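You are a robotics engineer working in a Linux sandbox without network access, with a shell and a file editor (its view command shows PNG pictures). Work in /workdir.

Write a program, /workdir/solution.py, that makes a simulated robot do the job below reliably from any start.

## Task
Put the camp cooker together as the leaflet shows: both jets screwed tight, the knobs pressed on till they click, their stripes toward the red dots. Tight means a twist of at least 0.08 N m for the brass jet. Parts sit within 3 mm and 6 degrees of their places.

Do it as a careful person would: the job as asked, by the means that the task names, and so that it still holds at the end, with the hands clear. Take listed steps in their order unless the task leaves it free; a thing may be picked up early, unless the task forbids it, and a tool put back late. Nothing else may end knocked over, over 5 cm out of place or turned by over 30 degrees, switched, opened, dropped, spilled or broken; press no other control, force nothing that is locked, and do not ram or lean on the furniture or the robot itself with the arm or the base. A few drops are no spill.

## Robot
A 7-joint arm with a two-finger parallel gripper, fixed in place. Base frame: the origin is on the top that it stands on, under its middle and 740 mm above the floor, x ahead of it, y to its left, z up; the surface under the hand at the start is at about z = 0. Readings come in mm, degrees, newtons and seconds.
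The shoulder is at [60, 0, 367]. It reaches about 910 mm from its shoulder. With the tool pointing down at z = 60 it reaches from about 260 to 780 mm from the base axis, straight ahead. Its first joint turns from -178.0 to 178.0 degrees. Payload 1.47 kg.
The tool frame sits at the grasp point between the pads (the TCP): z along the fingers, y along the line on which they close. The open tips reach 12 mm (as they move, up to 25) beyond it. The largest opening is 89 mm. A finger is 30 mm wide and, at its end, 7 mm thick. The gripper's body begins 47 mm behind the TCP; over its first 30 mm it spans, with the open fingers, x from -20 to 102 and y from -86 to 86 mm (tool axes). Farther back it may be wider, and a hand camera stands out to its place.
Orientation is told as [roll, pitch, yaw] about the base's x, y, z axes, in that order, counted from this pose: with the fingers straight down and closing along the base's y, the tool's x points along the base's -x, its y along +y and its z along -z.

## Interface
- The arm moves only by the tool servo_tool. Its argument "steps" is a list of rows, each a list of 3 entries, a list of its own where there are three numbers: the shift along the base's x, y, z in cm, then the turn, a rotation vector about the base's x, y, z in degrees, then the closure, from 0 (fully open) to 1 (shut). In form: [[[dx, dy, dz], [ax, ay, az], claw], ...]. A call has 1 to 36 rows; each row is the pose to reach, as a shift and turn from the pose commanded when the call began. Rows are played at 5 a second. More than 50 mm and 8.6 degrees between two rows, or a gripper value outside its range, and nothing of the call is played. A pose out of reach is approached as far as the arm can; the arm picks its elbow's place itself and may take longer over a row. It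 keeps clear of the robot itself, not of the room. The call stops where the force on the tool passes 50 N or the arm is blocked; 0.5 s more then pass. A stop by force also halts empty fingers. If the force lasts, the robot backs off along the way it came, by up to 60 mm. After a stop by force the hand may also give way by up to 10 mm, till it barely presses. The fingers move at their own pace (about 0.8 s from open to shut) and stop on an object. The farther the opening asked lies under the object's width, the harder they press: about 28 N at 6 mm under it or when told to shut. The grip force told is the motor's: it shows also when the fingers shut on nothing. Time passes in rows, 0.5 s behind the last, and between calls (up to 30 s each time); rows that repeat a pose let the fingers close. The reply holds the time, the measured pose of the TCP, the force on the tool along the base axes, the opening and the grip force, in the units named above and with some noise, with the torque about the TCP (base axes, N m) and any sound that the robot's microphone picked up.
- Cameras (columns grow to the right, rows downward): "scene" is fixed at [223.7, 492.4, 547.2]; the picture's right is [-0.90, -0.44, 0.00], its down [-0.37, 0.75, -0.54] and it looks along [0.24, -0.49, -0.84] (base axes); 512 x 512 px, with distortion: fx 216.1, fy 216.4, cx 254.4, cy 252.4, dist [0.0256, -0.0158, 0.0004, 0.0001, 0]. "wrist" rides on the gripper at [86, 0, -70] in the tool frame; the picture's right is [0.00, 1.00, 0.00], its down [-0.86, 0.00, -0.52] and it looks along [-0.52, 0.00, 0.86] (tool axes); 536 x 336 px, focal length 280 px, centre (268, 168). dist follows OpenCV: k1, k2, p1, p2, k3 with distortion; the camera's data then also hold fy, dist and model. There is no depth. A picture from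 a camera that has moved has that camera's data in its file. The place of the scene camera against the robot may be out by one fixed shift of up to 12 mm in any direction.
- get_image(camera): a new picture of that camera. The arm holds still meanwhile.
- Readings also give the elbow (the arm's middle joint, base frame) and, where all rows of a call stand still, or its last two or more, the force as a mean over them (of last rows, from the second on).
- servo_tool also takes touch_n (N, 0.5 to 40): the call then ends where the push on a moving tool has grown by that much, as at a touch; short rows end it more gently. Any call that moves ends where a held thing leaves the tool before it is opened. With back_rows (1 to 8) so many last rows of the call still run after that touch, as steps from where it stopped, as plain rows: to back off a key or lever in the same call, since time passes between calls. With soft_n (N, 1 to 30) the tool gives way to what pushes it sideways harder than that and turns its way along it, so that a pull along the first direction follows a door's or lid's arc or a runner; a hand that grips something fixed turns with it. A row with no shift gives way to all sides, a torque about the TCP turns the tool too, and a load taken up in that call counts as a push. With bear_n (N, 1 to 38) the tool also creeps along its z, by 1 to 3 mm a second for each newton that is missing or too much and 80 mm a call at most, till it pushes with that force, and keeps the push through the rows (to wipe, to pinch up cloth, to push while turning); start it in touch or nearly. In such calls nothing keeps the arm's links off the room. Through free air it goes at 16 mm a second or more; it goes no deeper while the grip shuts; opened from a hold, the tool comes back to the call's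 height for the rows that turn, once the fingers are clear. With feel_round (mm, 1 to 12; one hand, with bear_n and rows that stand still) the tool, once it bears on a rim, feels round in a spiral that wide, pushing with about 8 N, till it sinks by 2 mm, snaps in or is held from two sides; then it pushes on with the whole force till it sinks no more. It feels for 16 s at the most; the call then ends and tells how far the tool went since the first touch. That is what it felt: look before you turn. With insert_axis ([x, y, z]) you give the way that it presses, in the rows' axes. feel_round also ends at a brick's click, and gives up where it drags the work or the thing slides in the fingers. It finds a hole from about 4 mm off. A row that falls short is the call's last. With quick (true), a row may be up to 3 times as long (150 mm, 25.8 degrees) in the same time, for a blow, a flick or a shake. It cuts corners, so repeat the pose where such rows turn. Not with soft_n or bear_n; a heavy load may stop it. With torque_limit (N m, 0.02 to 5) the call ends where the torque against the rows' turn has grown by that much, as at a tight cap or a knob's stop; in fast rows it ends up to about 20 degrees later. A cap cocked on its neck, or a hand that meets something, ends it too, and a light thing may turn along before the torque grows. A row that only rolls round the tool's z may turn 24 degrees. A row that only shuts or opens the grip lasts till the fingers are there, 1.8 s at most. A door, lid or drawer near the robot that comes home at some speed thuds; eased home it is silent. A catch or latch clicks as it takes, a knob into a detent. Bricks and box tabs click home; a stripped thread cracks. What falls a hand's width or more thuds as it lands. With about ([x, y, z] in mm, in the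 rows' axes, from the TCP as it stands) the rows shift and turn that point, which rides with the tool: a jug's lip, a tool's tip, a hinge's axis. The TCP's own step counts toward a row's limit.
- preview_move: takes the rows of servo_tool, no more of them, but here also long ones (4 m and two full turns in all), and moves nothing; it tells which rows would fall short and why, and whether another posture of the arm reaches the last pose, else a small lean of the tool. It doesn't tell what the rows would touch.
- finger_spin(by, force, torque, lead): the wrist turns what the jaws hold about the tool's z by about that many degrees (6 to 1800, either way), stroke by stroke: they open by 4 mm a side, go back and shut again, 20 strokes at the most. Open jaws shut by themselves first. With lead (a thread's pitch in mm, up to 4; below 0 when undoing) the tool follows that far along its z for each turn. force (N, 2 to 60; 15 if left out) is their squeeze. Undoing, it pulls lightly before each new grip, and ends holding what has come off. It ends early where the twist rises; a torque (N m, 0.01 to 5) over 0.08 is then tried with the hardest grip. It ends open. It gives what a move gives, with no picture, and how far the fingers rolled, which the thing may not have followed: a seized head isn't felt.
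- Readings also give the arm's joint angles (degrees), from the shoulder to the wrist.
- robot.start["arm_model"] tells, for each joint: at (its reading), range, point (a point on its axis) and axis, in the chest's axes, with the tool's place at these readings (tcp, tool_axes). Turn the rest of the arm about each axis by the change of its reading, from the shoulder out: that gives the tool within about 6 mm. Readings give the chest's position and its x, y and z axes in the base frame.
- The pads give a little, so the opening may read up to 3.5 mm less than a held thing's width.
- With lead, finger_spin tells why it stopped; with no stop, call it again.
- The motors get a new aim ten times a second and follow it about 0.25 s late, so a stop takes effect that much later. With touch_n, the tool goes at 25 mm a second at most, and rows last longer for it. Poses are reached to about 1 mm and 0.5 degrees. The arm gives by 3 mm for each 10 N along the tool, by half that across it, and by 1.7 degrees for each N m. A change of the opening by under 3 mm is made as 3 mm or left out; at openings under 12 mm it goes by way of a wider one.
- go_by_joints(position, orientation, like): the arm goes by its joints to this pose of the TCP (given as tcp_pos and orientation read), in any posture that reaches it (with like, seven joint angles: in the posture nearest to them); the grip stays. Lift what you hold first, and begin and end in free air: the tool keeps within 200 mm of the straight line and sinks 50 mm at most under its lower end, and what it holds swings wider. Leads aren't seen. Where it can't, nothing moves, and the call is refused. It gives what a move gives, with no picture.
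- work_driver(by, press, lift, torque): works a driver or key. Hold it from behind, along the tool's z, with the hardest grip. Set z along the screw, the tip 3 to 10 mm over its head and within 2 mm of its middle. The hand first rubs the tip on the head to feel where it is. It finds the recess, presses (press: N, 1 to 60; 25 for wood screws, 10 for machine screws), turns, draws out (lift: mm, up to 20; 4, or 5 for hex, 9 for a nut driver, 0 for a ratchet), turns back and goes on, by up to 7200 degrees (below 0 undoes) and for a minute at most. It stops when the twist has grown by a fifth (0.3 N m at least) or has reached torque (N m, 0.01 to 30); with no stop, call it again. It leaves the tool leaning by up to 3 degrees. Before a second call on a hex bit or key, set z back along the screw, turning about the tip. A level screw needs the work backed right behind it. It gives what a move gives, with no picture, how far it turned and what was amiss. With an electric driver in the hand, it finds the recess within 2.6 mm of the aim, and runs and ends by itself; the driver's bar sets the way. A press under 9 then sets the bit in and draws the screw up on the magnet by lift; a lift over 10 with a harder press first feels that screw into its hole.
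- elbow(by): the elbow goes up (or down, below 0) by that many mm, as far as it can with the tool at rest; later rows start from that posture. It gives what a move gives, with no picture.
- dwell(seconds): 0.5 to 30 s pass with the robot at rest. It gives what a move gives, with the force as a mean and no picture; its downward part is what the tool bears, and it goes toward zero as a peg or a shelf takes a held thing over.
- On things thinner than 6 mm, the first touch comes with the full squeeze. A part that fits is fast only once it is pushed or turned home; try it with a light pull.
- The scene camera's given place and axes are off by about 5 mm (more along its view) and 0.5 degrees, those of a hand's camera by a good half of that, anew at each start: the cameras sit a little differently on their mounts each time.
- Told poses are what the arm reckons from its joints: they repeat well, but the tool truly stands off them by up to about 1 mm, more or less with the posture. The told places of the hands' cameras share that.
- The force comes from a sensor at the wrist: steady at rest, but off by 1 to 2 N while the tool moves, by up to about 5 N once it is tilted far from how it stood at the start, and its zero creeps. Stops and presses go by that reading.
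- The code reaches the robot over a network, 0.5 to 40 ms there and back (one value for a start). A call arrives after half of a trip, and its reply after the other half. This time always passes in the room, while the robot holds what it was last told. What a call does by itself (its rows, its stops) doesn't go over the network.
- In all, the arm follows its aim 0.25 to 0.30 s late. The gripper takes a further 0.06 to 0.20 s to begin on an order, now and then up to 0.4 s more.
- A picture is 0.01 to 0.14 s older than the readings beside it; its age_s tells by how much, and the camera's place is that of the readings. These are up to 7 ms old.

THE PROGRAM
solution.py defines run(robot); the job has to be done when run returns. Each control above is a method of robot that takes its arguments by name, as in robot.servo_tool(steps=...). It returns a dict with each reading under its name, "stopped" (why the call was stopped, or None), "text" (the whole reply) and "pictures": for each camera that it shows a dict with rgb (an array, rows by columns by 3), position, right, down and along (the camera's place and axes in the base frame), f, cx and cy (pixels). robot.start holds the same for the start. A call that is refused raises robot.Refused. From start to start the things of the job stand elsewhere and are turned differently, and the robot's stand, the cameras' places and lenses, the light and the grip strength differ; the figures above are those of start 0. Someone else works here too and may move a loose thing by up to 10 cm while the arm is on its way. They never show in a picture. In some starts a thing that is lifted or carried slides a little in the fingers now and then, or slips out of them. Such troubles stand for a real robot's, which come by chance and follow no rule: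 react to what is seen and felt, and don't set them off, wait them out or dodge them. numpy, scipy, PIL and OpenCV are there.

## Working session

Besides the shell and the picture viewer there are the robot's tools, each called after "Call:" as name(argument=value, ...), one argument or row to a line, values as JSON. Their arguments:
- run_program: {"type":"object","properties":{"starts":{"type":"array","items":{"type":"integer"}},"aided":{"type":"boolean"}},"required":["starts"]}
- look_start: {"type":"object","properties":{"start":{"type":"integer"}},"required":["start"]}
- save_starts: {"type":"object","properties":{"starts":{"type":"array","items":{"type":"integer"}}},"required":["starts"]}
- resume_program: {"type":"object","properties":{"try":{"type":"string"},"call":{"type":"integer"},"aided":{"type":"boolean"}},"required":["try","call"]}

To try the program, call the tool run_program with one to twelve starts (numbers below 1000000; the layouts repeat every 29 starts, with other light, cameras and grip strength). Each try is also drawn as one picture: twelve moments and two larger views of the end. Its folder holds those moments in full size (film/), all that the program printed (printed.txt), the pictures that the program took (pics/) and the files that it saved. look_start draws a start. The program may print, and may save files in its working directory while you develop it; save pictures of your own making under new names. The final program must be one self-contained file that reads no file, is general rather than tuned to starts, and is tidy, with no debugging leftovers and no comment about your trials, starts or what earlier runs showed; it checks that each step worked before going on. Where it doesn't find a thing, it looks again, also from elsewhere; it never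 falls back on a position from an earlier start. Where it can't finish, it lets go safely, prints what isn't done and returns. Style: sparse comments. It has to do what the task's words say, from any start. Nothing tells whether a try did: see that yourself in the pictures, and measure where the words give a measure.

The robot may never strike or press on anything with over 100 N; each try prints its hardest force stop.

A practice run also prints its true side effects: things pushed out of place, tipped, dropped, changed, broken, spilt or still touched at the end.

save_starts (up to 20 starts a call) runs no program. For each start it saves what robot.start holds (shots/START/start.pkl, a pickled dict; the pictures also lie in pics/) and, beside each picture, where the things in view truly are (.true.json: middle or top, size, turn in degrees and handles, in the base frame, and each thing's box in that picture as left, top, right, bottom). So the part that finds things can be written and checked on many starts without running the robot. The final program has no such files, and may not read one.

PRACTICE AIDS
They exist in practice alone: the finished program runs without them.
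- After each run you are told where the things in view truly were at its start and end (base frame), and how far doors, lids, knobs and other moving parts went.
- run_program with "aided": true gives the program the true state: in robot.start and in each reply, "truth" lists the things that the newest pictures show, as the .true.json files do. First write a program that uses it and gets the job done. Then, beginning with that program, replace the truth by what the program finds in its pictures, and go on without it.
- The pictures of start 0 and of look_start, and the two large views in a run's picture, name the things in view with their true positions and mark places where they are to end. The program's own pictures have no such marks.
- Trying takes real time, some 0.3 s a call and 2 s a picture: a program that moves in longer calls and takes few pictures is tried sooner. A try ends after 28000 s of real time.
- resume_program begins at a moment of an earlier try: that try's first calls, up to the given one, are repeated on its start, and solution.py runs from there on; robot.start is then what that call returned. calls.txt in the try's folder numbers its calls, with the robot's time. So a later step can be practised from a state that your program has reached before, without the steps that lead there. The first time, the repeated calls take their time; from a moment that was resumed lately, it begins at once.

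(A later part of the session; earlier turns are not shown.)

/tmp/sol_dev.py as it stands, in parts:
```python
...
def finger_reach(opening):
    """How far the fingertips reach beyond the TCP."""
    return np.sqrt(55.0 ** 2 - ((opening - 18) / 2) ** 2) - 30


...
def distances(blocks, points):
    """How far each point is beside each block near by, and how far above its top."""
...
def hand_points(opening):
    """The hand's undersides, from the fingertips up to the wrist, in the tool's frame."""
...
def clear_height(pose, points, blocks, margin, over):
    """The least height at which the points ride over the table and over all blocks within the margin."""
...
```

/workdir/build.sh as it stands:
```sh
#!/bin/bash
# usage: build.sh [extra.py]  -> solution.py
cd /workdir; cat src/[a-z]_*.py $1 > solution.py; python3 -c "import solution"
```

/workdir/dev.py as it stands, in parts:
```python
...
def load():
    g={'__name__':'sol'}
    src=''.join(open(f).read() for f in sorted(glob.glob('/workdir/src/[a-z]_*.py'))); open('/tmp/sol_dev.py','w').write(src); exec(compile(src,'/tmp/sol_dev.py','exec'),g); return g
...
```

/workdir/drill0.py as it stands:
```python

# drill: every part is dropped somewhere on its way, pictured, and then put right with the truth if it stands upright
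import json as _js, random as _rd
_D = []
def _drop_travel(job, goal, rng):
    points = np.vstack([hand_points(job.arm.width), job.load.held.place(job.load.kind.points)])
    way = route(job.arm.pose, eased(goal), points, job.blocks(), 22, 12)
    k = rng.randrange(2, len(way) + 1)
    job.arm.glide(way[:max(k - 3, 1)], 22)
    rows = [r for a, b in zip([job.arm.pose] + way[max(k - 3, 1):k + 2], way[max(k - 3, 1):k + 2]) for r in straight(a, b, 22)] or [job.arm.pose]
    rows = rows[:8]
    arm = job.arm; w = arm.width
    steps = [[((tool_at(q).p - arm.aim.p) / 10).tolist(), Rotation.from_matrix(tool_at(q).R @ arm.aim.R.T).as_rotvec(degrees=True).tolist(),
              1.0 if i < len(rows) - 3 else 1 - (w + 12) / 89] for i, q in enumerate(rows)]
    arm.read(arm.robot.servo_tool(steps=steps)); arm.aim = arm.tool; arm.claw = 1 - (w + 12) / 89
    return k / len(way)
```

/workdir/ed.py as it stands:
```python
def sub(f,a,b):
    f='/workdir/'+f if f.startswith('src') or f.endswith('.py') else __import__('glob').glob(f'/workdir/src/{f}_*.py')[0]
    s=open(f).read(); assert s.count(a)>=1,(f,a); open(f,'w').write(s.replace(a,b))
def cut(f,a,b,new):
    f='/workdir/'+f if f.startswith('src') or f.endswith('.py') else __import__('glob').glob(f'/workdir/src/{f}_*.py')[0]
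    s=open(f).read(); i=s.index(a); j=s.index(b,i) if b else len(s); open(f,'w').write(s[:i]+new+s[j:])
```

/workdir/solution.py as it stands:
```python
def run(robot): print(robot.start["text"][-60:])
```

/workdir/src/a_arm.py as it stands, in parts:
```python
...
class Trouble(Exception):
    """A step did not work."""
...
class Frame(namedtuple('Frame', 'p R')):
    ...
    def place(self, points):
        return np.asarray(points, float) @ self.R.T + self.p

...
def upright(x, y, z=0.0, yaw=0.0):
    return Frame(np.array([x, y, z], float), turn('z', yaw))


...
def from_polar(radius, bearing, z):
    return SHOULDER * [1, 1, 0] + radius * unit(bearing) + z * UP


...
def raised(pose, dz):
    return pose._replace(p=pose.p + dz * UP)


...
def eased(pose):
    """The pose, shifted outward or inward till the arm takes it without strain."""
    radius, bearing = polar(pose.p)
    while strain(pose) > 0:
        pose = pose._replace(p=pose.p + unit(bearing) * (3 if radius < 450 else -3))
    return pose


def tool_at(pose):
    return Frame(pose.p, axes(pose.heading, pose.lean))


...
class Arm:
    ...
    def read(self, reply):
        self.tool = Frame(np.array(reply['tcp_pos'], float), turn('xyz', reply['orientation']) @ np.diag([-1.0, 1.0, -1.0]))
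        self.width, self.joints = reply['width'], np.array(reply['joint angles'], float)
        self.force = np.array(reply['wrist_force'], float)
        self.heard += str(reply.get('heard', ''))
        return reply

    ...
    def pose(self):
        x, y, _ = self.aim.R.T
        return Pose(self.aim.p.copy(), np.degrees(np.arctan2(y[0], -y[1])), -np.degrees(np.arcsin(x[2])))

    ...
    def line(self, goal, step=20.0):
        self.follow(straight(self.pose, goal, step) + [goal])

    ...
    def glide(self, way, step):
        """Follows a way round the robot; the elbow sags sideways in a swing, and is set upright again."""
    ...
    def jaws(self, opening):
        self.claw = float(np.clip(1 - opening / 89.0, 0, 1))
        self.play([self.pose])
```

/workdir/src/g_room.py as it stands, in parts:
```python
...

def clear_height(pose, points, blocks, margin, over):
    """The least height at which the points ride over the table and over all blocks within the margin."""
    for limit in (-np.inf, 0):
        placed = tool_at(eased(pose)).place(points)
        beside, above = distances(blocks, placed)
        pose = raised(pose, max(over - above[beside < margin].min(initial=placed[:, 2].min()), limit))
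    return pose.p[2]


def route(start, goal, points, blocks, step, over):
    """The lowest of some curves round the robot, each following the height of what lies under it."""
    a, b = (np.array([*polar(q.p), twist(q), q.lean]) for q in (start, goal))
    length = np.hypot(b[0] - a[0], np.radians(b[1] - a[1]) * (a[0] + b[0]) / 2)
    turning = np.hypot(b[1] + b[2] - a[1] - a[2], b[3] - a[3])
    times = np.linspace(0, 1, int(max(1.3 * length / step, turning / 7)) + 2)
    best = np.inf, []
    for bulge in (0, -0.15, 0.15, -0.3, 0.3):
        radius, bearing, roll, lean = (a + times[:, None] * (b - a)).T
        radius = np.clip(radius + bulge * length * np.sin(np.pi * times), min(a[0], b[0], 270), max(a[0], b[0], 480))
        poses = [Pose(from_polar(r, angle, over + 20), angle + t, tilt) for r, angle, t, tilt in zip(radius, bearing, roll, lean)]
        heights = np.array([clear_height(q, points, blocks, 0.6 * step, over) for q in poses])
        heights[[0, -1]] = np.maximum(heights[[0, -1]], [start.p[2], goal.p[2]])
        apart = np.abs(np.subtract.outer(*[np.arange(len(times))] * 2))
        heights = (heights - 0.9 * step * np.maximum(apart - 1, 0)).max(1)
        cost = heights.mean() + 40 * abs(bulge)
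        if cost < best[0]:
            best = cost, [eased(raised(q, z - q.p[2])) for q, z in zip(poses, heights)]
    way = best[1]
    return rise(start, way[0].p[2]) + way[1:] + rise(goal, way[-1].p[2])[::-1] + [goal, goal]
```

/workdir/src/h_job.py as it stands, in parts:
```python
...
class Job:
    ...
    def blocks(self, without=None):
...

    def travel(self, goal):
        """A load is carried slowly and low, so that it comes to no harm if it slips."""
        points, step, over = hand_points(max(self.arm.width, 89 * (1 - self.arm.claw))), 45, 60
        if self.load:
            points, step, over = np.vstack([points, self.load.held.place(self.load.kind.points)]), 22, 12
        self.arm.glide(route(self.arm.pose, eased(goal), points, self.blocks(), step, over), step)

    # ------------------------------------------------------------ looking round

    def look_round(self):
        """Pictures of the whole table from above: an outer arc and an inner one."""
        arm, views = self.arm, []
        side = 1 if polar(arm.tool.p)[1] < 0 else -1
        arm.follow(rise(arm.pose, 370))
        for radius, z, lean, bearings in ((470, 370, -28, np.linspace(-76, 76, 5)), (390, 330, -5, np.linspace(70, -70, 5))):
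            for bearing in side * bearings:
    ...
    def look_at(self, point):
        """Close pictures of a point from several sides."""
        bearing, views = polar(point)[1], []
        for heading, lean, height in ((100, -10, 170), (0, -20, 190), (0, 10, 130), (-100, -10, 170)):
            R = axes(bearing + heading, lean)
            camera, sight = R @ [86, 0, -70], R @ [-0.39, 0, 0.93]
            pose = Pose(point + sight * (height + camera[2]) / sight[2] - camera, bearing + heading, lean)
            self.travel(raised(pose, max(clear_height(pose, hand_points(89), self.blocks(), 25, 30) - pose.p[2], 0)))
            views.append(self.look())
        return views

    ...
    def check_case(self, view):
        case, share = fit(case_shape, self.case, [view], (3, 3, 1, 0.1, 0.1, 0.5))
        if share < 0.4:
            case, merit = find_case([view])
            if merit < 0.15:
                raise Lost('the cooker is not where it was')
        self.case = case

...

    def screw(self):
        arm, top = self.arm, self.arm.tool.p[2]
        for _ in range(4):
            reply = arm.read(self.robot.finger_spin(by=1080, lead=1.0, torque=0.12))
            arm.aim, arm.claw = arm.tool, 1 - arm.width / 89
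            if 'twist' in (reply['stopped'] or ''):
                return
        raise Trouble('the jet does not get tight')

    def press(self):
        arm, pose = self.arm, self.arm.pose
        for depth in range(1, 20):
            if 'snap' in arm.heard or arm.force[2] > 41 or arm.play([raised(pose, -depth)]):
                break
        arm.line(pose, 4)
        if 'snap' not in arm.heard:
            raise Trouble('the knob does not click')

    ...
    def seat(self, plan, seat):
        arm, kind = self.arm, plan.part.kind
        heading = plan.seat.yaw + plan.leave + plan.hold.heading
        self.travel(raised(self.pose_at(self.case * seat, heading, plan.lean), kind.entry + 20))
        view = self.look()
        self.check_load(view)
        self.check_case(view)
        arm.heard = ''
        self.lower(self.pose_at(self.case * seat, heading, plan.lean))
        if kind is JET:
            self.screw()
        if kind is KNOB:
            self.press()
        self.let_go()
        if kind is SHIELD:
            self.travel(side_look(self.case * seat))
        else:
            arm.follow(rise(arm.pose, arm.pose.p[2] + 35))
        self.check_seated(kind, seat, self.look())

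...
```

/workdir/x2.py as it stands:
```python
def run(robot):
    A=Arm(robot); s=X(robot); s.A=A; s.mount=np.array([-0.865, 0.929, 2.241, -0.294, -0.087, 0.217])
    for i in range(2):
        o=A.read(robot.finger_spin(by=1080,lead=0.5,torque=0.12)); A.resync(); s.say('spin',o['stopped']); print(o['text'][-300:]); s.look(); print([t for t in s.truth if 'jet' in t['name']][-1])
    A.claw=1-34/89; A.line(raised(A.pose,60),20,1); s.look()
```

Call:
resume_program(
  try="025_start5",
  call=92,
)

```text
start 5: the program ran to its end; ended at 140 s after 0 calls; force stops 0; side effects: ck jet1 is still touched; picture: runs/029_start5/film.png
truly, at the start (base frame, mm): cooker case middle [277.0, 30.0, 39.0], turned -86.0 degrees; drip dish middle [176.0, 494.0, 7.0], turned 35.0 degrees; large burner ring middle [176.0, -433.0, 17.0], turned 87.0 degrees; large burner cap middle [522.0, -309.0, 8.0], turned -93.0 degrees; pan support middle [95.0, 298.0, 31.0], turned 49.0 degrees; drip dish middle [473.0, -113.0, 7.0], turned -86.0 degrees; small burner ring middle [342.0, -461.0, 17.0], turned -40.0 degrees; small burner cap middle [236.0, -268.0, 8.0], turned 124.0 degrees; pan support middle [424.0, -335.0, 31.0], turned -80.0 degrees; wind shield middle [344.0, 358.0, 49.0], turned -107.0 degrees; wind shield middle [384.0, 345.0, 49.0], turned -107.0 degrees; wind shield middle [424.0, 333.0, 49.0], turned -107.0 degrees; wind shield middle [464.0, 320.0, 49.0], turned -107.0 degrees; brass jet middle [359.0, -185.0, 7.0], turned -76.0 degrees; gas knob middle [536.0, -386.0, 13.0], turned 122.0 degrees; gas knob middle [501.0, 75.0, 13.0], turned -74.0 degrees
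truly, at the end (base frame, mm): cooker case middle [277.0, 30.0, 39.0], turned -85.0 degrees; drip dish middle [176.0, 494.0, 7.0], turned 35.0 degrees; large burner ring middle [176.0, -433.0, 17.0], turned 87.0 degrees; large burner cap middle [522.0, -309.0, 8.0], turned -93.0 degrees; pan support middle [95.0, 298.0, 31.0], turned 49.0 degrees; drip dish middle [473.0, -113.0, 7.0], turned -86.0 degrees; small burner ring middle [342.0, -461.0, 17.0], turned -40.0 degrees; pan support middle [441.0, -318.0, 31.0], turned -84.0 degrees; wind shield middle [344.0, 358.0, 49.0], turned -107.0 degrees; wind shield middle [384.0, 345.0, 49.0], turned -107.0 degrees; wind shield middle [424.0, 333.0, 49.0], turned -107.0 degrees; wind shield middle [464.0, 320.0, 49.0], turned -107.0 degrees; gas knob middle [536.0, -386.0, 13.0], turned 122.0 degrees; brass jet middle [282.0, 118.0, 80.0], turned -38.0 degrees; gas knob middle [501.0, 75.0, 13.0], turned -74.0 degrees; shield rack middle [403.0, 340.0, 13.0], turned -107.0 degrees
ose now lies on the row's line, as far along as the tool got
```

Call:
resume_program(
  try="025_start5",
  call=144,
)

```text
start 5: the program ran to its end; ended at 402 s after 0 calls; force stops 3, the hardest at 185 N; side effects: ck dish0 is still touched; picture: runs/030_start5/film.png
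truly, at the start (base frame, mm): cooker case middle [277.0, 30.0, 39.0], turned -86.0 degrees; drip dish middle [176.0, 494.0, 7.0], turned 35.0 degrees; large burner ring middle [176.0, -433.0, 17.0], turned 87.0 degrees; large burner cap middle [522.0, -309.0, 8.0], turned -93.0 degrees; pan support middle [95.0, 298.0, 31.0], turned 49.0 degrees; drip dish middle [473.0, -113.0, 7.0], turned -86.0 degrees; small burner ring middle [342.0, -461.0, 17.0], turned -40.0 degrees; small burner cap middle [236.0, -268.0, 8.0], turned 124.0 degrees; pan support middle [424.0, -335.0, 31.0], turned -80.0 degrees; wind shield middle [344.0, 358.0, 49.0], turned -107.0 degrees; wind shield middle [384.0, 345.0, 49.0], turned -107.0 degrees; wind shield middle [424.0, 333.0, 49.0], turned -107.0 degrees; wind shield middle [464.0, 320.0, 49.0], turned -107.0 degrees; brass jet middle [359.0, -185.0, 7.0], turned -76.0 degrees; gas knob middle [536.0, -386.0, 13.0], turned 122.0 degrees; gas knob middle [501.0, 75.0, 13.0], turned -74.0 degrees
truly, at the end (base frame, mm): cooker case middle [276.0, 29.0, 39.0], turned -85.0 degrees; drip dish middle [283.0, 116.0, 97.0], turned -21.0 degrees; large burner cap middle [522.0, -309.0, 8.0], turned -93.0 degrees; pan support middle [95.0, 298.0, 31.0], turned 49.0 degrees; drip dish middle [473.0, -113.0, 7.0], turned -86.0 degrees; small burner ring middle [342.0, -461.0, 17.0], turned -40.0 degrees; pan support middle [441.0, -318.0, 31.0], turned -84.0 degrees; wind shield middle [344.0, 358.0, 49.0], turned -107.0 degrees; wind shield middle [384.0, 345.0, 49.0], turned -107.0 degrees; wind shield middle [424.0, 333.0, 49.0], turned -107.0 degrees; wind shield middle [464.0, 320.0, 49.0], turned -107.0 degrees; brass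 jet middle [294.0, -43.0, 76.0], turned -8.0 degrees; gas knob middle [536.0, -386.0, 13.0], turned 122.0 degrees; brass jet middle [280.0, 116.0, 76.0], turned -24.0 degrees; gas knob middle [501.0, 75.0, 13.0], turned -74.0 degrees; shield rack middle [403.0, 340.0, 13.0], turned -107.0 degrees
taken
```

```bash
cd /workdir && grep spin runs/025_start5/log.txt runs/025_start2/log.txt | cut -d: -f2 | cut -c1-200; cat > /tmp/x1.py <<'E'
def run(robot):
    arm = Arm(robot); print(arm.tool.p, arm.joints)
    for i in range(3):
        r = robot.finger_spin(by=1080, lead=1.0, torque=0.12); print(r['text'].replace('\n', ' | ')[:900]); print()
        if 'twist' in (r['stopped'] or ''): break
E
./build.sh /tmp/x1.py
```

```text
[93 199s] spin [281.9, 116.7, 99.9] the force on the tool passed its limit at 120 N (the reading 1011.0 7 [-0.18, 0.03, 0.03] 15.2
[94 224s] spin [280.7, 117.8, 94.9] the force on the tool passed its limit at 98 N (the readings 335.0 3 [0.01, 0.07, 0.01] 15.2
[95 238s] spin [280.4, 118.0, 95.3] the twist at the wrist rose to the torque asked for 52.0 2 [0.02, -0.01, 0.01] 24.4
[122 333s] spin [292.6, -41.6, 94.9] None 1070.0 7 [0.02, 0.09, 0.0] 24.4
[123 345s] spin [293.4, -42.1, 97.1] the force on the tool passed its limit at 185 N (the reading 30.0 1 [-0.27, 0.3, 0.01] 15.2
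[124 370s] spin [294.4, -43.6, 94.8] the twist at the wrist rose to the torque asked for 286.0 4 [0.02, 0.12, 0.0] 24.4
[63 162s] spin [300.9, 112.1, 99.6] None 1060.0 7 [0.02, 0.0, 0.0] 24.3
[64 207s] spin [300.6, 112.6, 97.3] the twist at the wrist rose to the torque asked for 494.0 5 [0.0, -0.03, 0.01] 24.3
[82 293s] spin [287.0, -47.5, 96.3] None 1070.0 7 [0.03, 0.0, 0.01] 24.3
[83 336s] spin [287.9, -47.7, 94.2] the twist at the wrist rose to the torque asked for 352.0 5 [0.02, -0.04, 0.0] 24.3
```

Call:
resume_program(
  try="025_start5",
  call=92,
)

```text
start 5: the program ran to its end; ended at 247 s after 3 calls; force stops 1, the hardest at 230 N; side effects: none; picture: runs/031_start5/film.png
truly, at the start (base frame, mm): cooker case middle [277.0, 30.0, 39.0], turned -86.0 degrees; drip dish middle [176.0, 494.0, 7.0], turned 35.0 degrees; large burner ring middle [176.0, -433.0, 17.0], turned 87.0 degrees; large burner cap middle [522.0, -309.0, 8.0], turned -93.0 degrees; pan support middle [95.0, 298.0, 31.0], turned 49.0 degrees; drip dish middle [473.0, -113.0, 7.0], turned -86.0 degrees; small burner ring middle [342.0, -461.0, 17.0], turned -40.0 degrees; small burner cap middle [236.0, -268.0, 8.0], turned 124.0 degrees; pan support middle [424.0, -335.0, 31.0], turned -80.0 degrees; wind shield middle [344.0, 358.0, 49.0], turned -107.0 degrees; wind shield middle [384.0, 345.0, 49.0], turned -107.0 degrees; wind shield middle [424.0, 333.0, 49.0], turned -107.0 degrees; wind shield middle [464.0, 320.0, 49.0], turned -107.0 degrees; brass jet middle [359.0, -185.0, 7.0], turned -76.0 degrees; gas knob middle [536.0, -386.0, 13.0], turned 122.0 degrees; gas knob middle [501.0, 75.0, 13.0], turned -74.0 degrees
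truly, at the end (base frame, mm): cooker case middle [277.0, 32.0, 39.0], turned -86.0 degrees; drip dish middle [176.0, 494.0, 7.0], turned 35.0 degrees; large burner ring middle [176.0, -433.0, 17.0], turned 87.0 degrees; large burner cap middle [522.0, -309.0, 8.0], turned -93.0 degrees; pan support middle [95.0, 298.0, 31.0], turned 49.0 degrees; drip dish middle [473.0, -113.0, 7.0], turned -86.0 degrees; small burner ring middle [342.0, -461.0, 17.0], turned -40.0 degrees; small burner cap middle [236.0, -268.0, 8.0], turned 124.0 degrees; pan support middle [441.0, -318.0, 31.0], turned -84.0 degrees; wind shield middle [344.0, 358.0, 49.0], turned -107.0 degrees; wind shield middle [384.0, 345.0, 49.0], turned -107.0 degrees; wind shield middle [424.0, 333.0, 49.0], turned -107.0 degrees; wind shield middle [464.0, 320.0, 49.0], turned -107.0 degrees; gas knob middle [536.0, -386.0, 13.0], turned 122.0 degrees; brass jet middle [283.0, 120.0, 76.0], turned -38.0 degrees; gas knob middle [501.0, 75.0, 13.0], turned -74.0 degrees
[282.9 117.7  99.5] [ 20.7  -5.2   8.2 172.5   3.8  12.7   2. ]
t: 200.8 | tcp_pos: [281.7, 116.5, 95.6] | orientation: [-0.3, -1.0, 42.9] | wrist_force: [0.2, 0.1, 0.1] | mean force: [0.28, 0.08, -0.66] | wrist_torque: [-0.01, 0.02, 0.0] | width: 24.4 | finger_force: 0.1 | joint angles: [-1.0, -4.9, 33.7, 173.3, 15.0, 10.1, 155.0] | elbow: [79.0, 29.0, 663.0] | chest position: [-0.2, -0.1, 367.1] | chest axes: [[1.0, 0.0, 0.0], [0.0, 1.0, 0.0], [0.0, 0.0, 1.0]] | fingers rolled: 1060.0 | strokes: 7

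t: 225.3 | tcp_pos: [283.5, 118.3, 96.3] | orientation: [-1.5, -0.3, 107.5] | wrist_force: [4.1, 2.4, 0.4] | wrist_torque: [-0.02, 0.02, 0.02] | width: 15.6 | finger_force: 27.4 | joint angles: [6.9, -4.6, 24.7, 173.4, 11.3, 9.5, 92.8] | elbow: [80.9, 25.0, 662.9] | chest position: [-0.2, -0.1, 367.1] | chest axes: [[1.0, 0.0, 0.0], [0.0, 1.0, 0.0], [0.0, 0.0, 1.0]] | stops so far: 1, the hardest at 230 N | stopped: the force on the tool passed its limit at 230 N (the readings are from after the stop); the commanded pose is now the measured one | fingers rolled: 284.0 | strokes: 3

t: 246.8 | tcp_pos: [283.4, 119.2, 96.2] | orientation: [0.2, 1.2, -154.3] | wrist_force: [0.3, -0.1, 0.3] | mean force: [0.34, -0.13, 0.17] | wrist_torque: [0.03, 0.05, 0.02] | width: 24.4 | finger_force: 0.1 | joint angles: [16.9, -4.2, 12.8, 173.3, 3.7, 9.7, 0.2] | elbow: [85.1, 20.0, 663.2] | chest position: [-0.2, -0.1, 367.1] | chest axes: [[1.0, 0.0, 0.0], [0.0, 1.0, 0.0], [0.0, 0.0, 1.0]] | stops so far: 1, the hardest at 230 N | fingers rolled: 62.0 | strokes: 3 | stopped: the twist at the wrist rose to the torque asked for
```

```bash
cd /workdir
cat > /tmp/x1.py <<'E'
def run(robot):
    arm = Arm(robot); p0 = arm.pose
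    def spin(**k):
        r = arm.read(robot.finger_spin(**k)); arm.aim, arm.claw = arm.tool, 1 - arm.width / 89
        s = r['stopped'] or ''
        return '%d%s z%.1f' % (r['fingers rolled'], ' !' + s.split('at ')[1][:5] if 'limit' in s else ' ' + s[:12] if s else '', r['tcp_pos'][2])
    print(spin(by=720, lead=1.0, torque=0.12))
    for name, z, force in (('low', 96.5, 15), ('high', 101, 15), ('high soft', 101, 6), ('low', 96.5, 15)):
        out = []
        for i in range(3):
            for by in (500, -500):
                arm.jaws(25); arm.line(Pose(np.array([*arm.pose.p[:2], z - 1.4 * (by < 0)]), arm.pose.heading, 0.0))
                out.append(spin(by=by, lead=float(np.sign(by)), force=force, **({'torque': 0.12} if by > 0 else {})))
        print(name, out, arm.tool.p)
E
./build.sh /tmp/x1.py
```

```text
(no output)
```

Call:
resume_program(
  try="025_start5",
  call=92,
)

```text
start 5: the program ran to its end; ended at 1006 s after 73 calls; force stops 1, the hardest at 148 N; side effects: none; picture: runs/032_start5/film.png
truly, at the start (base frame, mm): cooker case middle [277.0, 30.0, 39.0], turned -86.0 degrees; drip dish middle [176.0, 494.0, 7.0], turned 35.0 degrees; large burner ring middle [176.0, -433.0, 17.0], turned 87.0 degrees; large burner cap middle [522.0, -309.0, 8.0], turned -93.0 degrees; pan support middle [95.0, 298.0, 31.0], turned 49.0 degrees; drip dish middle [473.0, -113.0, 7.0], turned -86.0 degrees; small burner ring middle [342.0, -461.0, 17.0], turned -40.0 degrees; small burner cap middle [236.0, -268.0, 8.0], turned 124.0 degrees; pan support middle [424.0, -335.0, 31.0], turned -80.0 degrees; wind shield middle [344.0, 358.0, 49.0], turned -107.0 degrees; wind shield middle [384.0, 345.0, 49.0], turned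 -107.0 degrees; wind shield middle [424.0, 333.0, 49.0], turned -107.0 degrees; wind shield middle [464.0, 320.0, 49.0], turned -107.0 degrees; brass jet middle [359.0, -185.0, 7.0], turned -76.0 degrees; gas knob middle [536.0, -386.0, 13.0], turned 122.0 degrees; gas knob middle [501.0, 75.0, 13.0], turned -74.0 degrees
truly, at the end (base frame, mm): cooker case middle [276.0, 31.0, 39.0], turned -85.0 degrees; drip dish middle [176.0, 494.0, 7.0], turned 35.0 degrees; large burner ring middle [176.0, -433.0, 17.0], turned 87.0 degrees; large burner cap middle [522.0, -309.0, 8.0], turned -93.0 degrees; pan support middle [95.0, 298.0, 31.0], turned 49.0 degrees; drip dish middle [473.0, -113.0, 7.0], turned -86.0 degrees; small burner ring middle [342.0, -461.0, 17.0], turned -40.0 degrees; pan support middle [441.0, -318.0, 31.0], turned -84.0 degrees; wind shield middle [344.0, 358.0, 49.0], turned -107.0 degrees; wind shield middle [384.0, 345.0, 49.0], turned -107.0 degrees; wind shield middle [424.0, 333.0, 49.0], turned -107.0 degrees; wind shield middle [464.0, 320.0, 49.0], turned -107.0 degrees; gas knob middle [536.0, -386.0, 13.0], turned 122.0 degrees; brass jet middle [281.0, 118.0, 78.0], turned 25.0 degrees; gas knob middle [501.0, 75.0, 13.0], turned -74.0 degrees; shield rack middle [403.0, 340.0, 13.0], turned -107.0 degrees
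720 z95.7
low ['500 z95.8', '-500 z96.5', '500 z94.7', '-500 z96.4', '409 !148 N z94.9', '-500 z96.5'] [282.1 117.9  96.5]
high ['500 z99.0', '-500 z101.6', '500 z99.0', '-500 z100.8', '500 z98.7', '-500 z101.3'] [281.9 117.7 101.3]
high soft ['500 z99.2', '-500 z100.8', '500 z98.9', '-500 z100.8', '500 z98.8', '-500 z101.8'] [281.8 118.3 101.8]
low ['500 z94.6', '-500 z97.2', '500 z95.0', '-500 z96.8', '500 z95.9', '-500 z96.3'] [281.5 117.7  96.3]
```

```bash
cd /workdir && python3 - <<'P'
s=open('/tmp/x1.py').read()
s=s.replace("(('low', 96.5, 15), ('high', 101, 15), ('high soft', 101, 6), ('low', 96.5, 15))","(('high', 102, 15), ('low', 95.5, 15))").replace("range(3)","range(16 if z > 100 else 8)").replace("print(name, out,","print(name, [o for o in out if o[0] != '-' or '!' in o],")
open('/tmp/x1.py','w').write(s)
P
./build.sh /tmp/x1.py
```

```text
(no output)
```

Call:
resume_program(
  try="025_start5",
  call=92,
)

```text
start 5: the program ran to its end; ended at 1621 s after 145 calls; force stops 9, the hardest at 230 N; side effects: ck jet1 is still touched; picture: runs/033_start5/film.png
truly, at the start (base frame, mm): cooker case middle [277.0, 30.0, 39.0], turned -86.0 degrees; drip dish middle [176.0, 494.0, 7.0], turned 35.0 degrees; large burner ring middle [176.0, -433.0, 17.0], turned 87.0 degrees; large burner cap middle [522.0, -309.0, 8.0], turned -93.0 degrees; pan support middle [95.0, 298.0, 31.0], turned 49.0 degrees; drip dish middle [473.0, -113.0, 7.0], turned -86.0 degrees; small burner ring middle [342.0, -461.0, 17.0], turned -40.0 degrees; small burner cap middle [236.0, -268.0, 8.0], turned 124.0 degrees; pan support middle [424.0, -335.0, 31.0], turned -80.0 degrees; wind shield middle [344.0, 358.0, 49.0], turned -107.0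 degrees; wind shield middle [384.0, 345.0, 49.0], turned -107.0 degrees; wind shield middle [424.0, 333.0, 49.0], turned -107.0 degrees; wind shield middle [464.0, 320.0, 49.0], turned -107.0 degrees; brass jet middle [359.0, -185.0, 7.0], turned -76.0 degrees; gas knob middle [536.0, -386.0, 13.0], turned 122.0 degrees; gas knob middle [501.0, 75.0, 13.0], turned -74.0 degrees
truly, at the end (base frame, mm): cooker case middle [273.0, 34.0, 39.0], turned -84.0 degrees; drip dish middle [176.0, 494.0, 7.0], turned 35.0 degrees; large burner ring middle [176.0, -433.0, 17.0], turned 87.0 degrees; large burner cap middle [522.0, -309.0, 8.0], turned -93.0 degrees; pan support middle [95.0, 298.0, 31.0], turned 49.0 degrees; drip dish middle [473.0, -113.0, 7.0], turned -86.0 degrees; small burner ring middle [342.0, -461.0, 17.0], turned -40.0 degrees; small burner cap middle [236.0, -268.0, 8.0], turned 124.0 degrees; pan support middle [441.0, -318.0, 31.0], turned -84.0 degrees; wind shield middle [344.0, 358.0, 49.0], turned -107.0 degrees; wind shield middle [384.0, 345.0, 49.0], turned -107.0 degrees; wind shield middle [424.0, 333.0, 49.0], turned -107.0 degrees; wind shield middle [464.0, 320.0, 49.0], turned -107.0 degrees; gas knob middle [536.0, -386.0, 13.0], turned 122.0 degrees; brass jet middle [276.0, 121.0, 85.0], turned -61.0 degrees; gas knob middle [501.0, 75.0, 13.0], turned -74.0 degrees
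720 z95.7
high ['500 z101.0', '500 z100.7', '500 z101.0', '500 z99.8', '500 z100.3', '500 z101.4', '500 z99.9', '500 z99.9', '500 z101.0', '500 z99.3', '500 z99.3', '500 z101.0', '500 z99.8', '500 z99.7', '500 z100.0', '500 z101.1'] [282.4 117.7 101.8]
low ['212 !169 N z94.9', '312 !173 N z95.7', '277 !126 N z97.6', '239 !208 N z94.6', '262 !154 N z95.5', '261 !230 N z96.5', '413 !128 N z94.8', '261 !209 N z94.6'] [276.9 121.  101.7]
```

```bash
cd /workdir
python3 - <<'P'
from ed import *
cut('h',"    def screw(self):","    def press(self):",'''    def screw(self, seat):
        """Grips the jet by its top, so that the fingertips stay off the burner as it goes down."""
        arm = self.arm
        for tips in (9, 7.5, 6.5, 6.5, 6.5):
            arm.jaws(25)
            arm.line(Pose(np.array([*arm.pose.p[:2], seat.p[2] + tips + finger_reach(16)]), arm.pose.heading, 0.0))
            reply = arm.read(self.robot.finger_spin(by=720, lead=1.0, torque=0.12))
            arm.aim, arm.claw = arm.tool, 1 - arm.width / 89
            if 'twist' in (reply['stopped'] or ''):
                return
        raise Trouble('the jet does not get tight')

''')
sub('h',"            self.screw()\n","            self.screw(seat)\n")
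sub('h',"        case, share = fit(case_shape, self.case, [view], (3, 3, 1, 0.1, 0.1, 0.5))","        case, share = fit(case_shape, upright(*self.case.p[:2], 0, self.case.yaw), [view], (3, 3, 0.5, 0.05, 0.05, 0.5))")
cut('h',"    def travel(self, goal):","    # ------------------------------------------------------------ looking round",'''    def travel(self, goal):
        """A load is carried slowly and low, so that it comes to no harm if it slips."""
        points, step, over, floor = hand_points(max(self.arm.width, 89 * (1 - self.arm.claw))), 45, 35, 75
        if self.load:
            points, step, over = np.vstack([points, self.load.held.place(self.load.kind.points)]), 22, 12
            floor = 40 if len(self.loose) + 1 >= len(self.todo) else floor
        self.arm.glide(route(self.arm.pose, eased(goal), points, self.blocks(), step, over, floor), step)

''')
sub('h',"self.blocks(), 25, 30) -","self.blocks(), 25, 30, 75) -")
cut('g',"def clear_height","    a, b = (np.array([*polar",'''def clear_height(pose, points, blocks, margin, over, floor):
    """The least height at which the points are above the floor, and over all blocks within the margin."""
    for limit in (-np.inf, 0):
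        placed = tool_at(eased(pose)).place(points)
        beside, above = distances(blocks, placed)
        pose = raised(pose, (over - above[beside < margin]).max(initial=max(floor - placed[:, 2].min(), limit)))
    return pose.p[2]


def route(start, goal, points, blocks, step, over, floor):
    """The lowest of some curves round the robot, each following the height of what lies under it."""
''')
sub('g',"from_polar(r, angle, over + 20)","from_polar(r, angle, floor)")
sub('g',"0.6 * step, over) for","0.6 * step, over, floor) for")
sub('drill0.py',"22, 12)","22, 12, 40)")
P
cat dbg.py drill0.py /tmp/x2.py > /tmp/x.py; ./build.sh /tmp/x.py
```

```text
(no output)
```

Call:
run_program(
  starts=[5,8,9,10],
  aided=true,
)

```text
start 5: the program ran to its end; ended at 852 s after 497 calls; force stops 1, the hardest at 50 N; side effects: none; picture: runs/034_start5/film.png
truly, at the start (base frame, mm): cooker case middle [277.0, 30.0, 39.0], turned -86.0 degrees; drip dish middle [176.0, 494.0, 7.0], turned 35.0 degrees; large burner ring middle [176.0, -433.0, 17.0], turned 87.0 degrees; large burner cap middle [522.0, -309.0, 8.0], turned -93.0 degrees; pan support middle [95.0, 298.0, 31.0], turned 49.0 degrees; drip dish middle [473.0, -113.0, 7.0], turned -86.0 degrees; small burner ring middle [342.0, -461.0, 17.0], turned -40.0 degrees; small burner cap middle [236.0, -268.0, 8.0], turned 124.0 degrees; pan support middle [424.0, -335.0, 31.0], turned -80.0 degrees; wind shield middle [344.0, 358.0, 49.0], turned -107.0 degrees; wind shield middle [384.0, 345.0, 49.0], turned -107.0 degrees; wind shield middle [424.0, 333.0, 49.0], turned -107.0 degrees; wind shield middle [464.0, 320.0, 49.0], turned -107.0 degrees; brass jet middle [359.0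, -185.0, 7.0], turned -76.0 degrees; gas knob middle [536.0, -386.0, 13.0], turned 122.0 degrees; gas knob middle [501.0, 75.0, 13.0], turned -74.0 degrees
truly, at the end (base frame, mm): cooker case middle [277.0, 30.0, 39.0], turned -85.0 degrees; drip dish middle [353.0, 296.0, 97.0], turned 24.0 degrees; large burner ring middle [283.0, 118.0, 72.0], turned -169.0 degrees; large burner cap middle [283.0, 118.0, 91.0], turned -50.0 degrees; pan support middle [282.0, 118.0, 86.0], turned 4.0 degrees; drip dish middle [473.0, -112.0, 7.0], turned -86.0 degrees; small burner ring middle [295.0, -42.0, 72.0], turned 22.0 degrees; small burner cap middle [346.0, -48.0, 63.0], turned 45.0 degrees; pan support middle [452.0, -157.0, 32.0], turned -32.0 degrees; wind shield middle [357.0, 337.0, 49.0], turned -99.0 degrees; wind shield middle [403.0, 330.0, 49.0], turned -99.0 degrees; wind shield middle [442.0, 324.0, 49.0], turned -99.0 degrees; wind shield middle [484.0, 317.0, 49.0], turned -99.0 degrees; brass jet middle [315.0, -79.0, 63.0], turned 35.0 degrees; gas knob middle [219.0, -62.0, 68.0], turned -92.0 degrees; gas knob middle [501.0, 75.0, 13.0], turned -74.0 degrees
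brass jet 0.78 [294.4 -43.1  96.9] (array([ 20.6, -35.9,  63. ]), 87)
drip dish 0.35 [349.8 280.6 103. ] (array([ 3.2, 15.4, 97. ]), 18)
small burner ring 0.97 [294.8 -43.5  89.8] (array([ 0.2,  1.5, 72. ]), 0)
small burner cap 0.77 [294.6 -43.9 111.5] (array([51.4, -4.1, 63. ]), 180)
pan support 0.52 [ 446.8 -153.    84.6] (array([ 5.2, -6. , 32. ]), 1)
gas knob 0.86 [199.8 -52.1  94.4] (array([19.2, -9.9, 68. ]), 0)
[50 64s] SURVEY 15 of 16 [281.4  34.5  -0.5] -86.4 [ 2.2 -1.4  3.6  0.1 -0.6  0.9] [564.  42.   0.]
[198 380s] TROUBLE the drip dish does not go into its seat
[446 768s] STOP FORCE  1, the hardest at 50 N servo_tool stopped in row 7: the force on the tool passed its limit at 50 N (the  [1
[446 768s] STOP servo_tool stopped in row 7: the force on the tool passed its limit at 50 N (the readings are from after the stop)
[462 787s] TROUBLE the gas knob does not go into its seat
END 852.4 todo ['brass jet', 'brass jet', 'drip dish', 'drip dish', 'large burner ring', 'small burner ring', 'large burner cap', 'small burner cap', 'pan support', 'pan support', 'gas knob', 'gas knob', 'wind shield', 'wind shield', 'wind shield', 'wind shield']

start 8: the program ran to its end; ended at 583 s after 390 calls; force stops 1, the hardest at 55 N; side effects: none; picture: runs/034_start8/film.png
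truly, at the start (base frame, mm): cooker case middle [299.0, 77.0, 39.0], turned -91.0 degrees; drip dish middle [252.0, 555.0, 7.0], turned 91.0 degrees; large burner ring middle [287.0, -283.0, 17.0], turned 55.0 degrees; large burner cap middle [194.0, -329.0, 8.0], turned -112.0 degrees; pan support middle [179.0, 431.0, 31.0], turned 127.0 degrees; drip dish middle [416.0, -208.0, 7.0], turned -102.0 degrees; small burner ring middle [559.0, -143.0, 17.0], turned -173.0 degrees; small burner cap middle [453.0, -56.0, 8.0], turned 101.0 degrees; pan support middle [469.0, -348.0, 31.0], turned 29.0 degrees; wind shield middle [329.0, 390.0, 49.0], turned -102.0 degrees; wind shield middle [370.0, 381.0, 49.0], turned -102.0 degrees; wind shield middle [411.0, 373.0, 49.0], turned -102.0 degrees; wind shield middle [452.0, 364.0, 49.0], turned -102.0 degrees; gas knob middle [268.0, -213.0, 13.0], turned 174.0 degrees; gas knob middle [444.0, 65.0, 13.0], turned 115.0 degrees; cooker leaflet middle [653.0, 117.0, 133.0], turned -94.0 degrees
truly, at the end (base frame, mm): cooker case middle [295.0, 84.0, 39.0], turned -91.0 degrees; drip dish middle [309.0, 172.0, 62.0], turned 33.0 degrees; large burner ring middle [309.0, 171.0, 74.0], turned 134.0 degrees; large burner cap middle [309.0, 171.0, 93.0], turned -12.0 degrees; pan support middle [318.0, 85.0, 86.0], turned 89.0 degrees; drip dish middle [469.0, -112.0, 15.0], turned -91.0 degrees; small burner ring middle [478.0, -133.0, 27.0], turned 120.0 degrees; small burner cap middle [453.0, -55.0, 8.0], turned 102.0 degrees; pan support middle [309.0, 172.0, 86.0], turned 89.0 degrees; wind shield middle [329.0, 390.0, 49.0], turned -102.0 degrees; wind shield middle [370.0, 381.0, 49.0], turned -102.0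 degrees; wind shield middle [411.0, 373.0, 49.0], turned -102.0 degrees; wind shield middle [452.0, 364.0, 49.0], turned -102.0 degrees; brass jet middle [202.0, -134.0, 7.0], turned 96.0 degrees; gas knob middle [400.0, -140.0, 11.0], turned -3.0 degrees; brass jet middle [250.0, -136.0, 7.0], turned -10.0 degrees
brass jet 0.36 [ 262.4 -115.7   84.8] (array([-12.4, -20.3,   7. ]), 0)
small burner ring 0.37 [460.1 -61.5  48.4] (array([ 18.9, -71.5,  28. ]), 85)
pan support 0.86 [309.2   3.8  89.2] (array([ 33.8, -20.8,  86. ]), 0)
gas knob 0.52 [251.3 -40.4  84.6] (array([148.7, -99.6,  11. ]), 125)
[51 65s] SURVEY 16 of 16 [301.1  83.7  -0.1] -90.5 [ 0.8 -0.8  4.9  0.2 -0.2  0. ] [554. 118.   0.]
[123 165s] TROUBLE the brass jet does not go into its seat
[201 286s] STOP servo_tool stopped in row 12: the held thing left the tool; the commanded pose is now the measured one [464.9, -61
[201 286s] TROUBLE stopped in row 12: the held thing left the tool; the commanded pose is now the measured one
[281 416s] TROUBLE something is in the way of the small burner cap
[354 526s] STOP FORCE  1, the hardest at 55 N servo_tool stopped in row 9: the force on the tool passed its limit at 55 N (the  [3
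[354 526s] STOP servo_tool stopped in row 9: the force on the tool passed its limit at 55 N (the readings are from after the stop)
[354 526s] TROUBLE stopped in row 9: the force on the tool passed its limit at 55 N (the readings are from after the stop); the co
END 583.1 todo ['brass jet', 'brass jet', 'drip dish', 'drip dish', 'large burner ring', 'small burner ring', 'large burner cap', 'small burner cap', 'pan support', 'pan support', 'gas knob', 'gas knob', 'wind shield', 'wind shield', 'wind shield', 'wind shield']

start 9: the program ran to its end; ended at 691 s after 388 calls; force stops 0; side effects: none; picture: runs/034_start9/film.png
truly, at the start (base frame, mm): cooker case middle [286.0, 76.0, 39.0], turned -89.0 degrees; drip dish middle [325.0, 563.0, 7.0], turned 92.0 degrees; large burner ring middle [110.0, -203.0, 17.0], turned -155.0 degrees; large burner cap middle [239.0, -391.0, 8.0], turned -34.0 degrees; pan support middle [136.0, 506.0, 31.0], turned 56.0 degrees; drip dish middle [385.0, -165.0, 7.0], turned -90.0 degrees; small burner ring middle [442.0, 31.0, 17.0], turned 79.0 degrees; small burner cap middle [441.0, -372.0, 8.0], turned -133.0 degrees; pan support middle [528.0, -188.0, 31.0], turned -119.0 degrees; wind shield middle [272.0, 376.0, 49.0], turned -69.0 degrees; wind shield middle [311.0, 391.0, 49.0], turned -69.0 degrees; wind shield middle [350.0, 406.0, 49.0], turned -69.0 degrees; wind shield middle [390.0, 421.0, 49.0], turned -69.0 degrees; gas knob middle [192.0, -229.0, 13.0], turned -42.0 degrees; gas knob middle [249.0, -224.0, 13.0], turned -20.0 degrees; shield rack middle [330.0, 398.0, 13.0], turned -69.0 degrees
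truly, at the end (base frame, mm): cooker case middle [285.0, 76.0, 39.0], turned -89.0 degrees; drip dish middle [332.0, 561.0, 7.0], turned 91.0 degrees; large burner ring middle [296.0, 163.0, 72.0], turned -46.0 degrees; large burner cap middle [295.0, 163.0, 91.0], turned 67.0 degrees; pan support middle [443.0, 175.0, 31.0], turned 6.0 degrees; drip dish middle [383.0, -174.0, 7.0], turned -90.0 degrees; small burner ring middle [341.0, 9.0, 72.0], turned -32.0 degrees; small burner cap middle [436.0, -373.0, 8.0], turned -156.0 degrees; pan support middle [296.0, 163.0, 86.0], turned -89.0 degrees; wind shield middle [270.0, 375.0, 49.0], turned -69.0 degrees; wind shield middle [309.0, 391.0, 49.0], turned -69.0 degrees; wind shield middle [347.0, 405.0, 49.0], turned -68.0 degrees; wind shield middle [386.0, 421.0, 49.0], turned -69.0 degrees; brass jet middle [270.0, -143.0, 7.0], turned -91.0 degrees; gas knob middle [202.0, 161.0, 70.0], turned -89.0 degrees; gas knob middle [231.0, -109.0, 13.0], turned 81.0 degrees
brass jet 0.11 [ 269.1 -143.6   65. ] (array([0.9, 0.6, 7. ]), 0)
drip dish 0.15 [ 384.9 -164.4   67.4] (array([-1.9, -9.6,  7. ]), 0)
small burner ring 0.67 [325.    6.4  89.3] (array([16. ,  2.6, 72. ]), 0)
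small burner cap 0.12 [ 446.2 -311.6   39.6] (array([-10.2, -61.4,   8. ]), 0)
pan support 0.47 [415.4 287.4 102.6] (array([  27.6, -112.4,   31. ]), 180)
gas knob 0.32 [ 264.6 -114.3   84.9] (array([-33.6,   5.3,  13. ]), 180)
[51 64s] SURVEY 16 of 16 [289.6  83.5   0.2] -89.3 [ 2.1 -0.5 -1.5 -0.2  0.  -0.1] [490. 136.   0.]
[131 296s] STOP servo_tool stopped in row 5: the held thing left the tool; the commanded pose is now the measured one [361.3, 542.
[131 296s] TROUBLE stopped in row 5: the held thing left the tool; the commanded pose is now the measured one
END 690.5 todo ['brass jet', 'brass jet', 'drip dish', 'drip dish', 'large burner ring', 'small burner ring', 'large burner cap', 'small burner cap', 'pan support', 'pan support', 'gas knob', 'gas knob', 'wind shield', 'wind shield', 'wind shield', 'wind shield']

start 10: the program ran to its end; ended at 654 s after 354 calls; force stops 0; side effects: none; picture: runs/034_start10/film.png
truly, at the start (base frame, mm): cooker case middle [335.0, -26.0, 39.0], turned -102.0 degrees; drip dish middle [181.0, 431.0, 7.0], turned -44.0 degrees; large burner ring middle [479.0, -547.0, 17.0], turned -86.0 degrees; large burner cap middle [237.0, -459.0, 8.0], turned 170.0 degrees; pan support middle [177.0, 283.0, 31.0], turned -32.0 degrees; drip dish middle [436.0, -311.0, 7.0], turned -92.0 degrees; small burner ring middle [340.0, -357.0, 17.0], turned -75.0 degrees; small burner cap middle [271.0, -315.0, 8.0], turned -91.0 degrees; pan support middle [151.0, -337.0, 31.0], turned 84.0 degrees; wind shield middle [362.0, 260.0, 49.0], turned -88.0 degrees; wind shield middle [404.0, 262.0, 49.0], turned -88.0 degrees; wind shield middle [446.0, 263.0, 49.0], turned -88.0 degrees; wind shield middle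 [488.0, 265.0, 49.0], turned -88.0 degrees; gas knob middle [267.0, -550.0, 13.0], turned 84.0 degrees; gas knob middle [536.0, -337.0, 13.0], turned 13.0 degrees; shield rack middle [423.0, 263.0, 13.0], turned -88.0 degrees
truly, at the end (base frame, mm): cooker case middle [334.0, -26.0, 39.0], turned -102.0 degrees; drip dish middle [364.0, 57.0, 62.0], turned -113.0 degrees; large burner ring middle [364.0, 58.0, 74.0], turned -28.0 degrees; large burner cap middle [363.0, 57.0, 93.0], turned -109.0 degrees; pan support middle [363.0, 58.0, 86.0], turned -102.0 degrees; drip dish middle [436.0, -311.0, 7.0], turned -92.0 degrees; small burner ring middle [334.0, -105.0, 78.0], turned -26.0 degrees; small burner cap middle [256.0, -323.0, 8.0], turned -83.0 degrees; pan support middle [151.0, -352.0, 31.0], turned 118.0 degrees; wind shield middle [362.0, 260.0, 49.0], turned -88.0 degrees; wind shield middle [404.0, 262.0, 49.0], turned -88.0 degrees; wind shield middle [446.0, 263.0, 49.0], turned -88.0 degrees; wind shield middle [488.0, 265.0, 49.0], turned -88.0 degrees; gas knob middle [272.0, 76.0, 70.0], turned -102.0 degrees; brass jet middle [331.0, -100.0, 80.0], turned 122.0 degrees; gas knob middle [479.0, -266.0, 11.0], turned 70.0 degrees
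brass jet 1.00 [331.2 -99.   96.7] (array([-0.2,  0. , 80. ]), 0)
small burner ring 0.83 [331.8 -99.2 102.6] (array([ 3.2, -5.8, 78. ]), 22)
small burner cap 0.14 [ 290.3 -283.6   39.9] (array([-34.3, -39.4,   8. ]), 0)
pan support 0.19 [ 210.8 -300.6   40. ] (array([-59.8, -51.4,  31. ]), 0)
gas knob 0.52 [ 410.3 -187.3   84.7] (array([ 68.7, -78.7,  11. ]), 125)
[52 62s] SURVEY 16 of 16 [338.6 -18.9   0. ] -101.8 [ 1.2  2.5 -1.4 -0.1  0.1 -0. ] [564. -72.   0.]
[135 304s] TROUBLE no clear way to move the drip dish
END 653.8 todo ['brass jet', 'brass jet', 'drip dish', 'drip dish', 'large burner ring', 'small burner ring', 'large burner cap', 'small burner cap', 'pan support', 'pan support', 'gas knob', 'gas knob', 'wind shield', 'wind shield', 'wind shield', 'wind shield']
```

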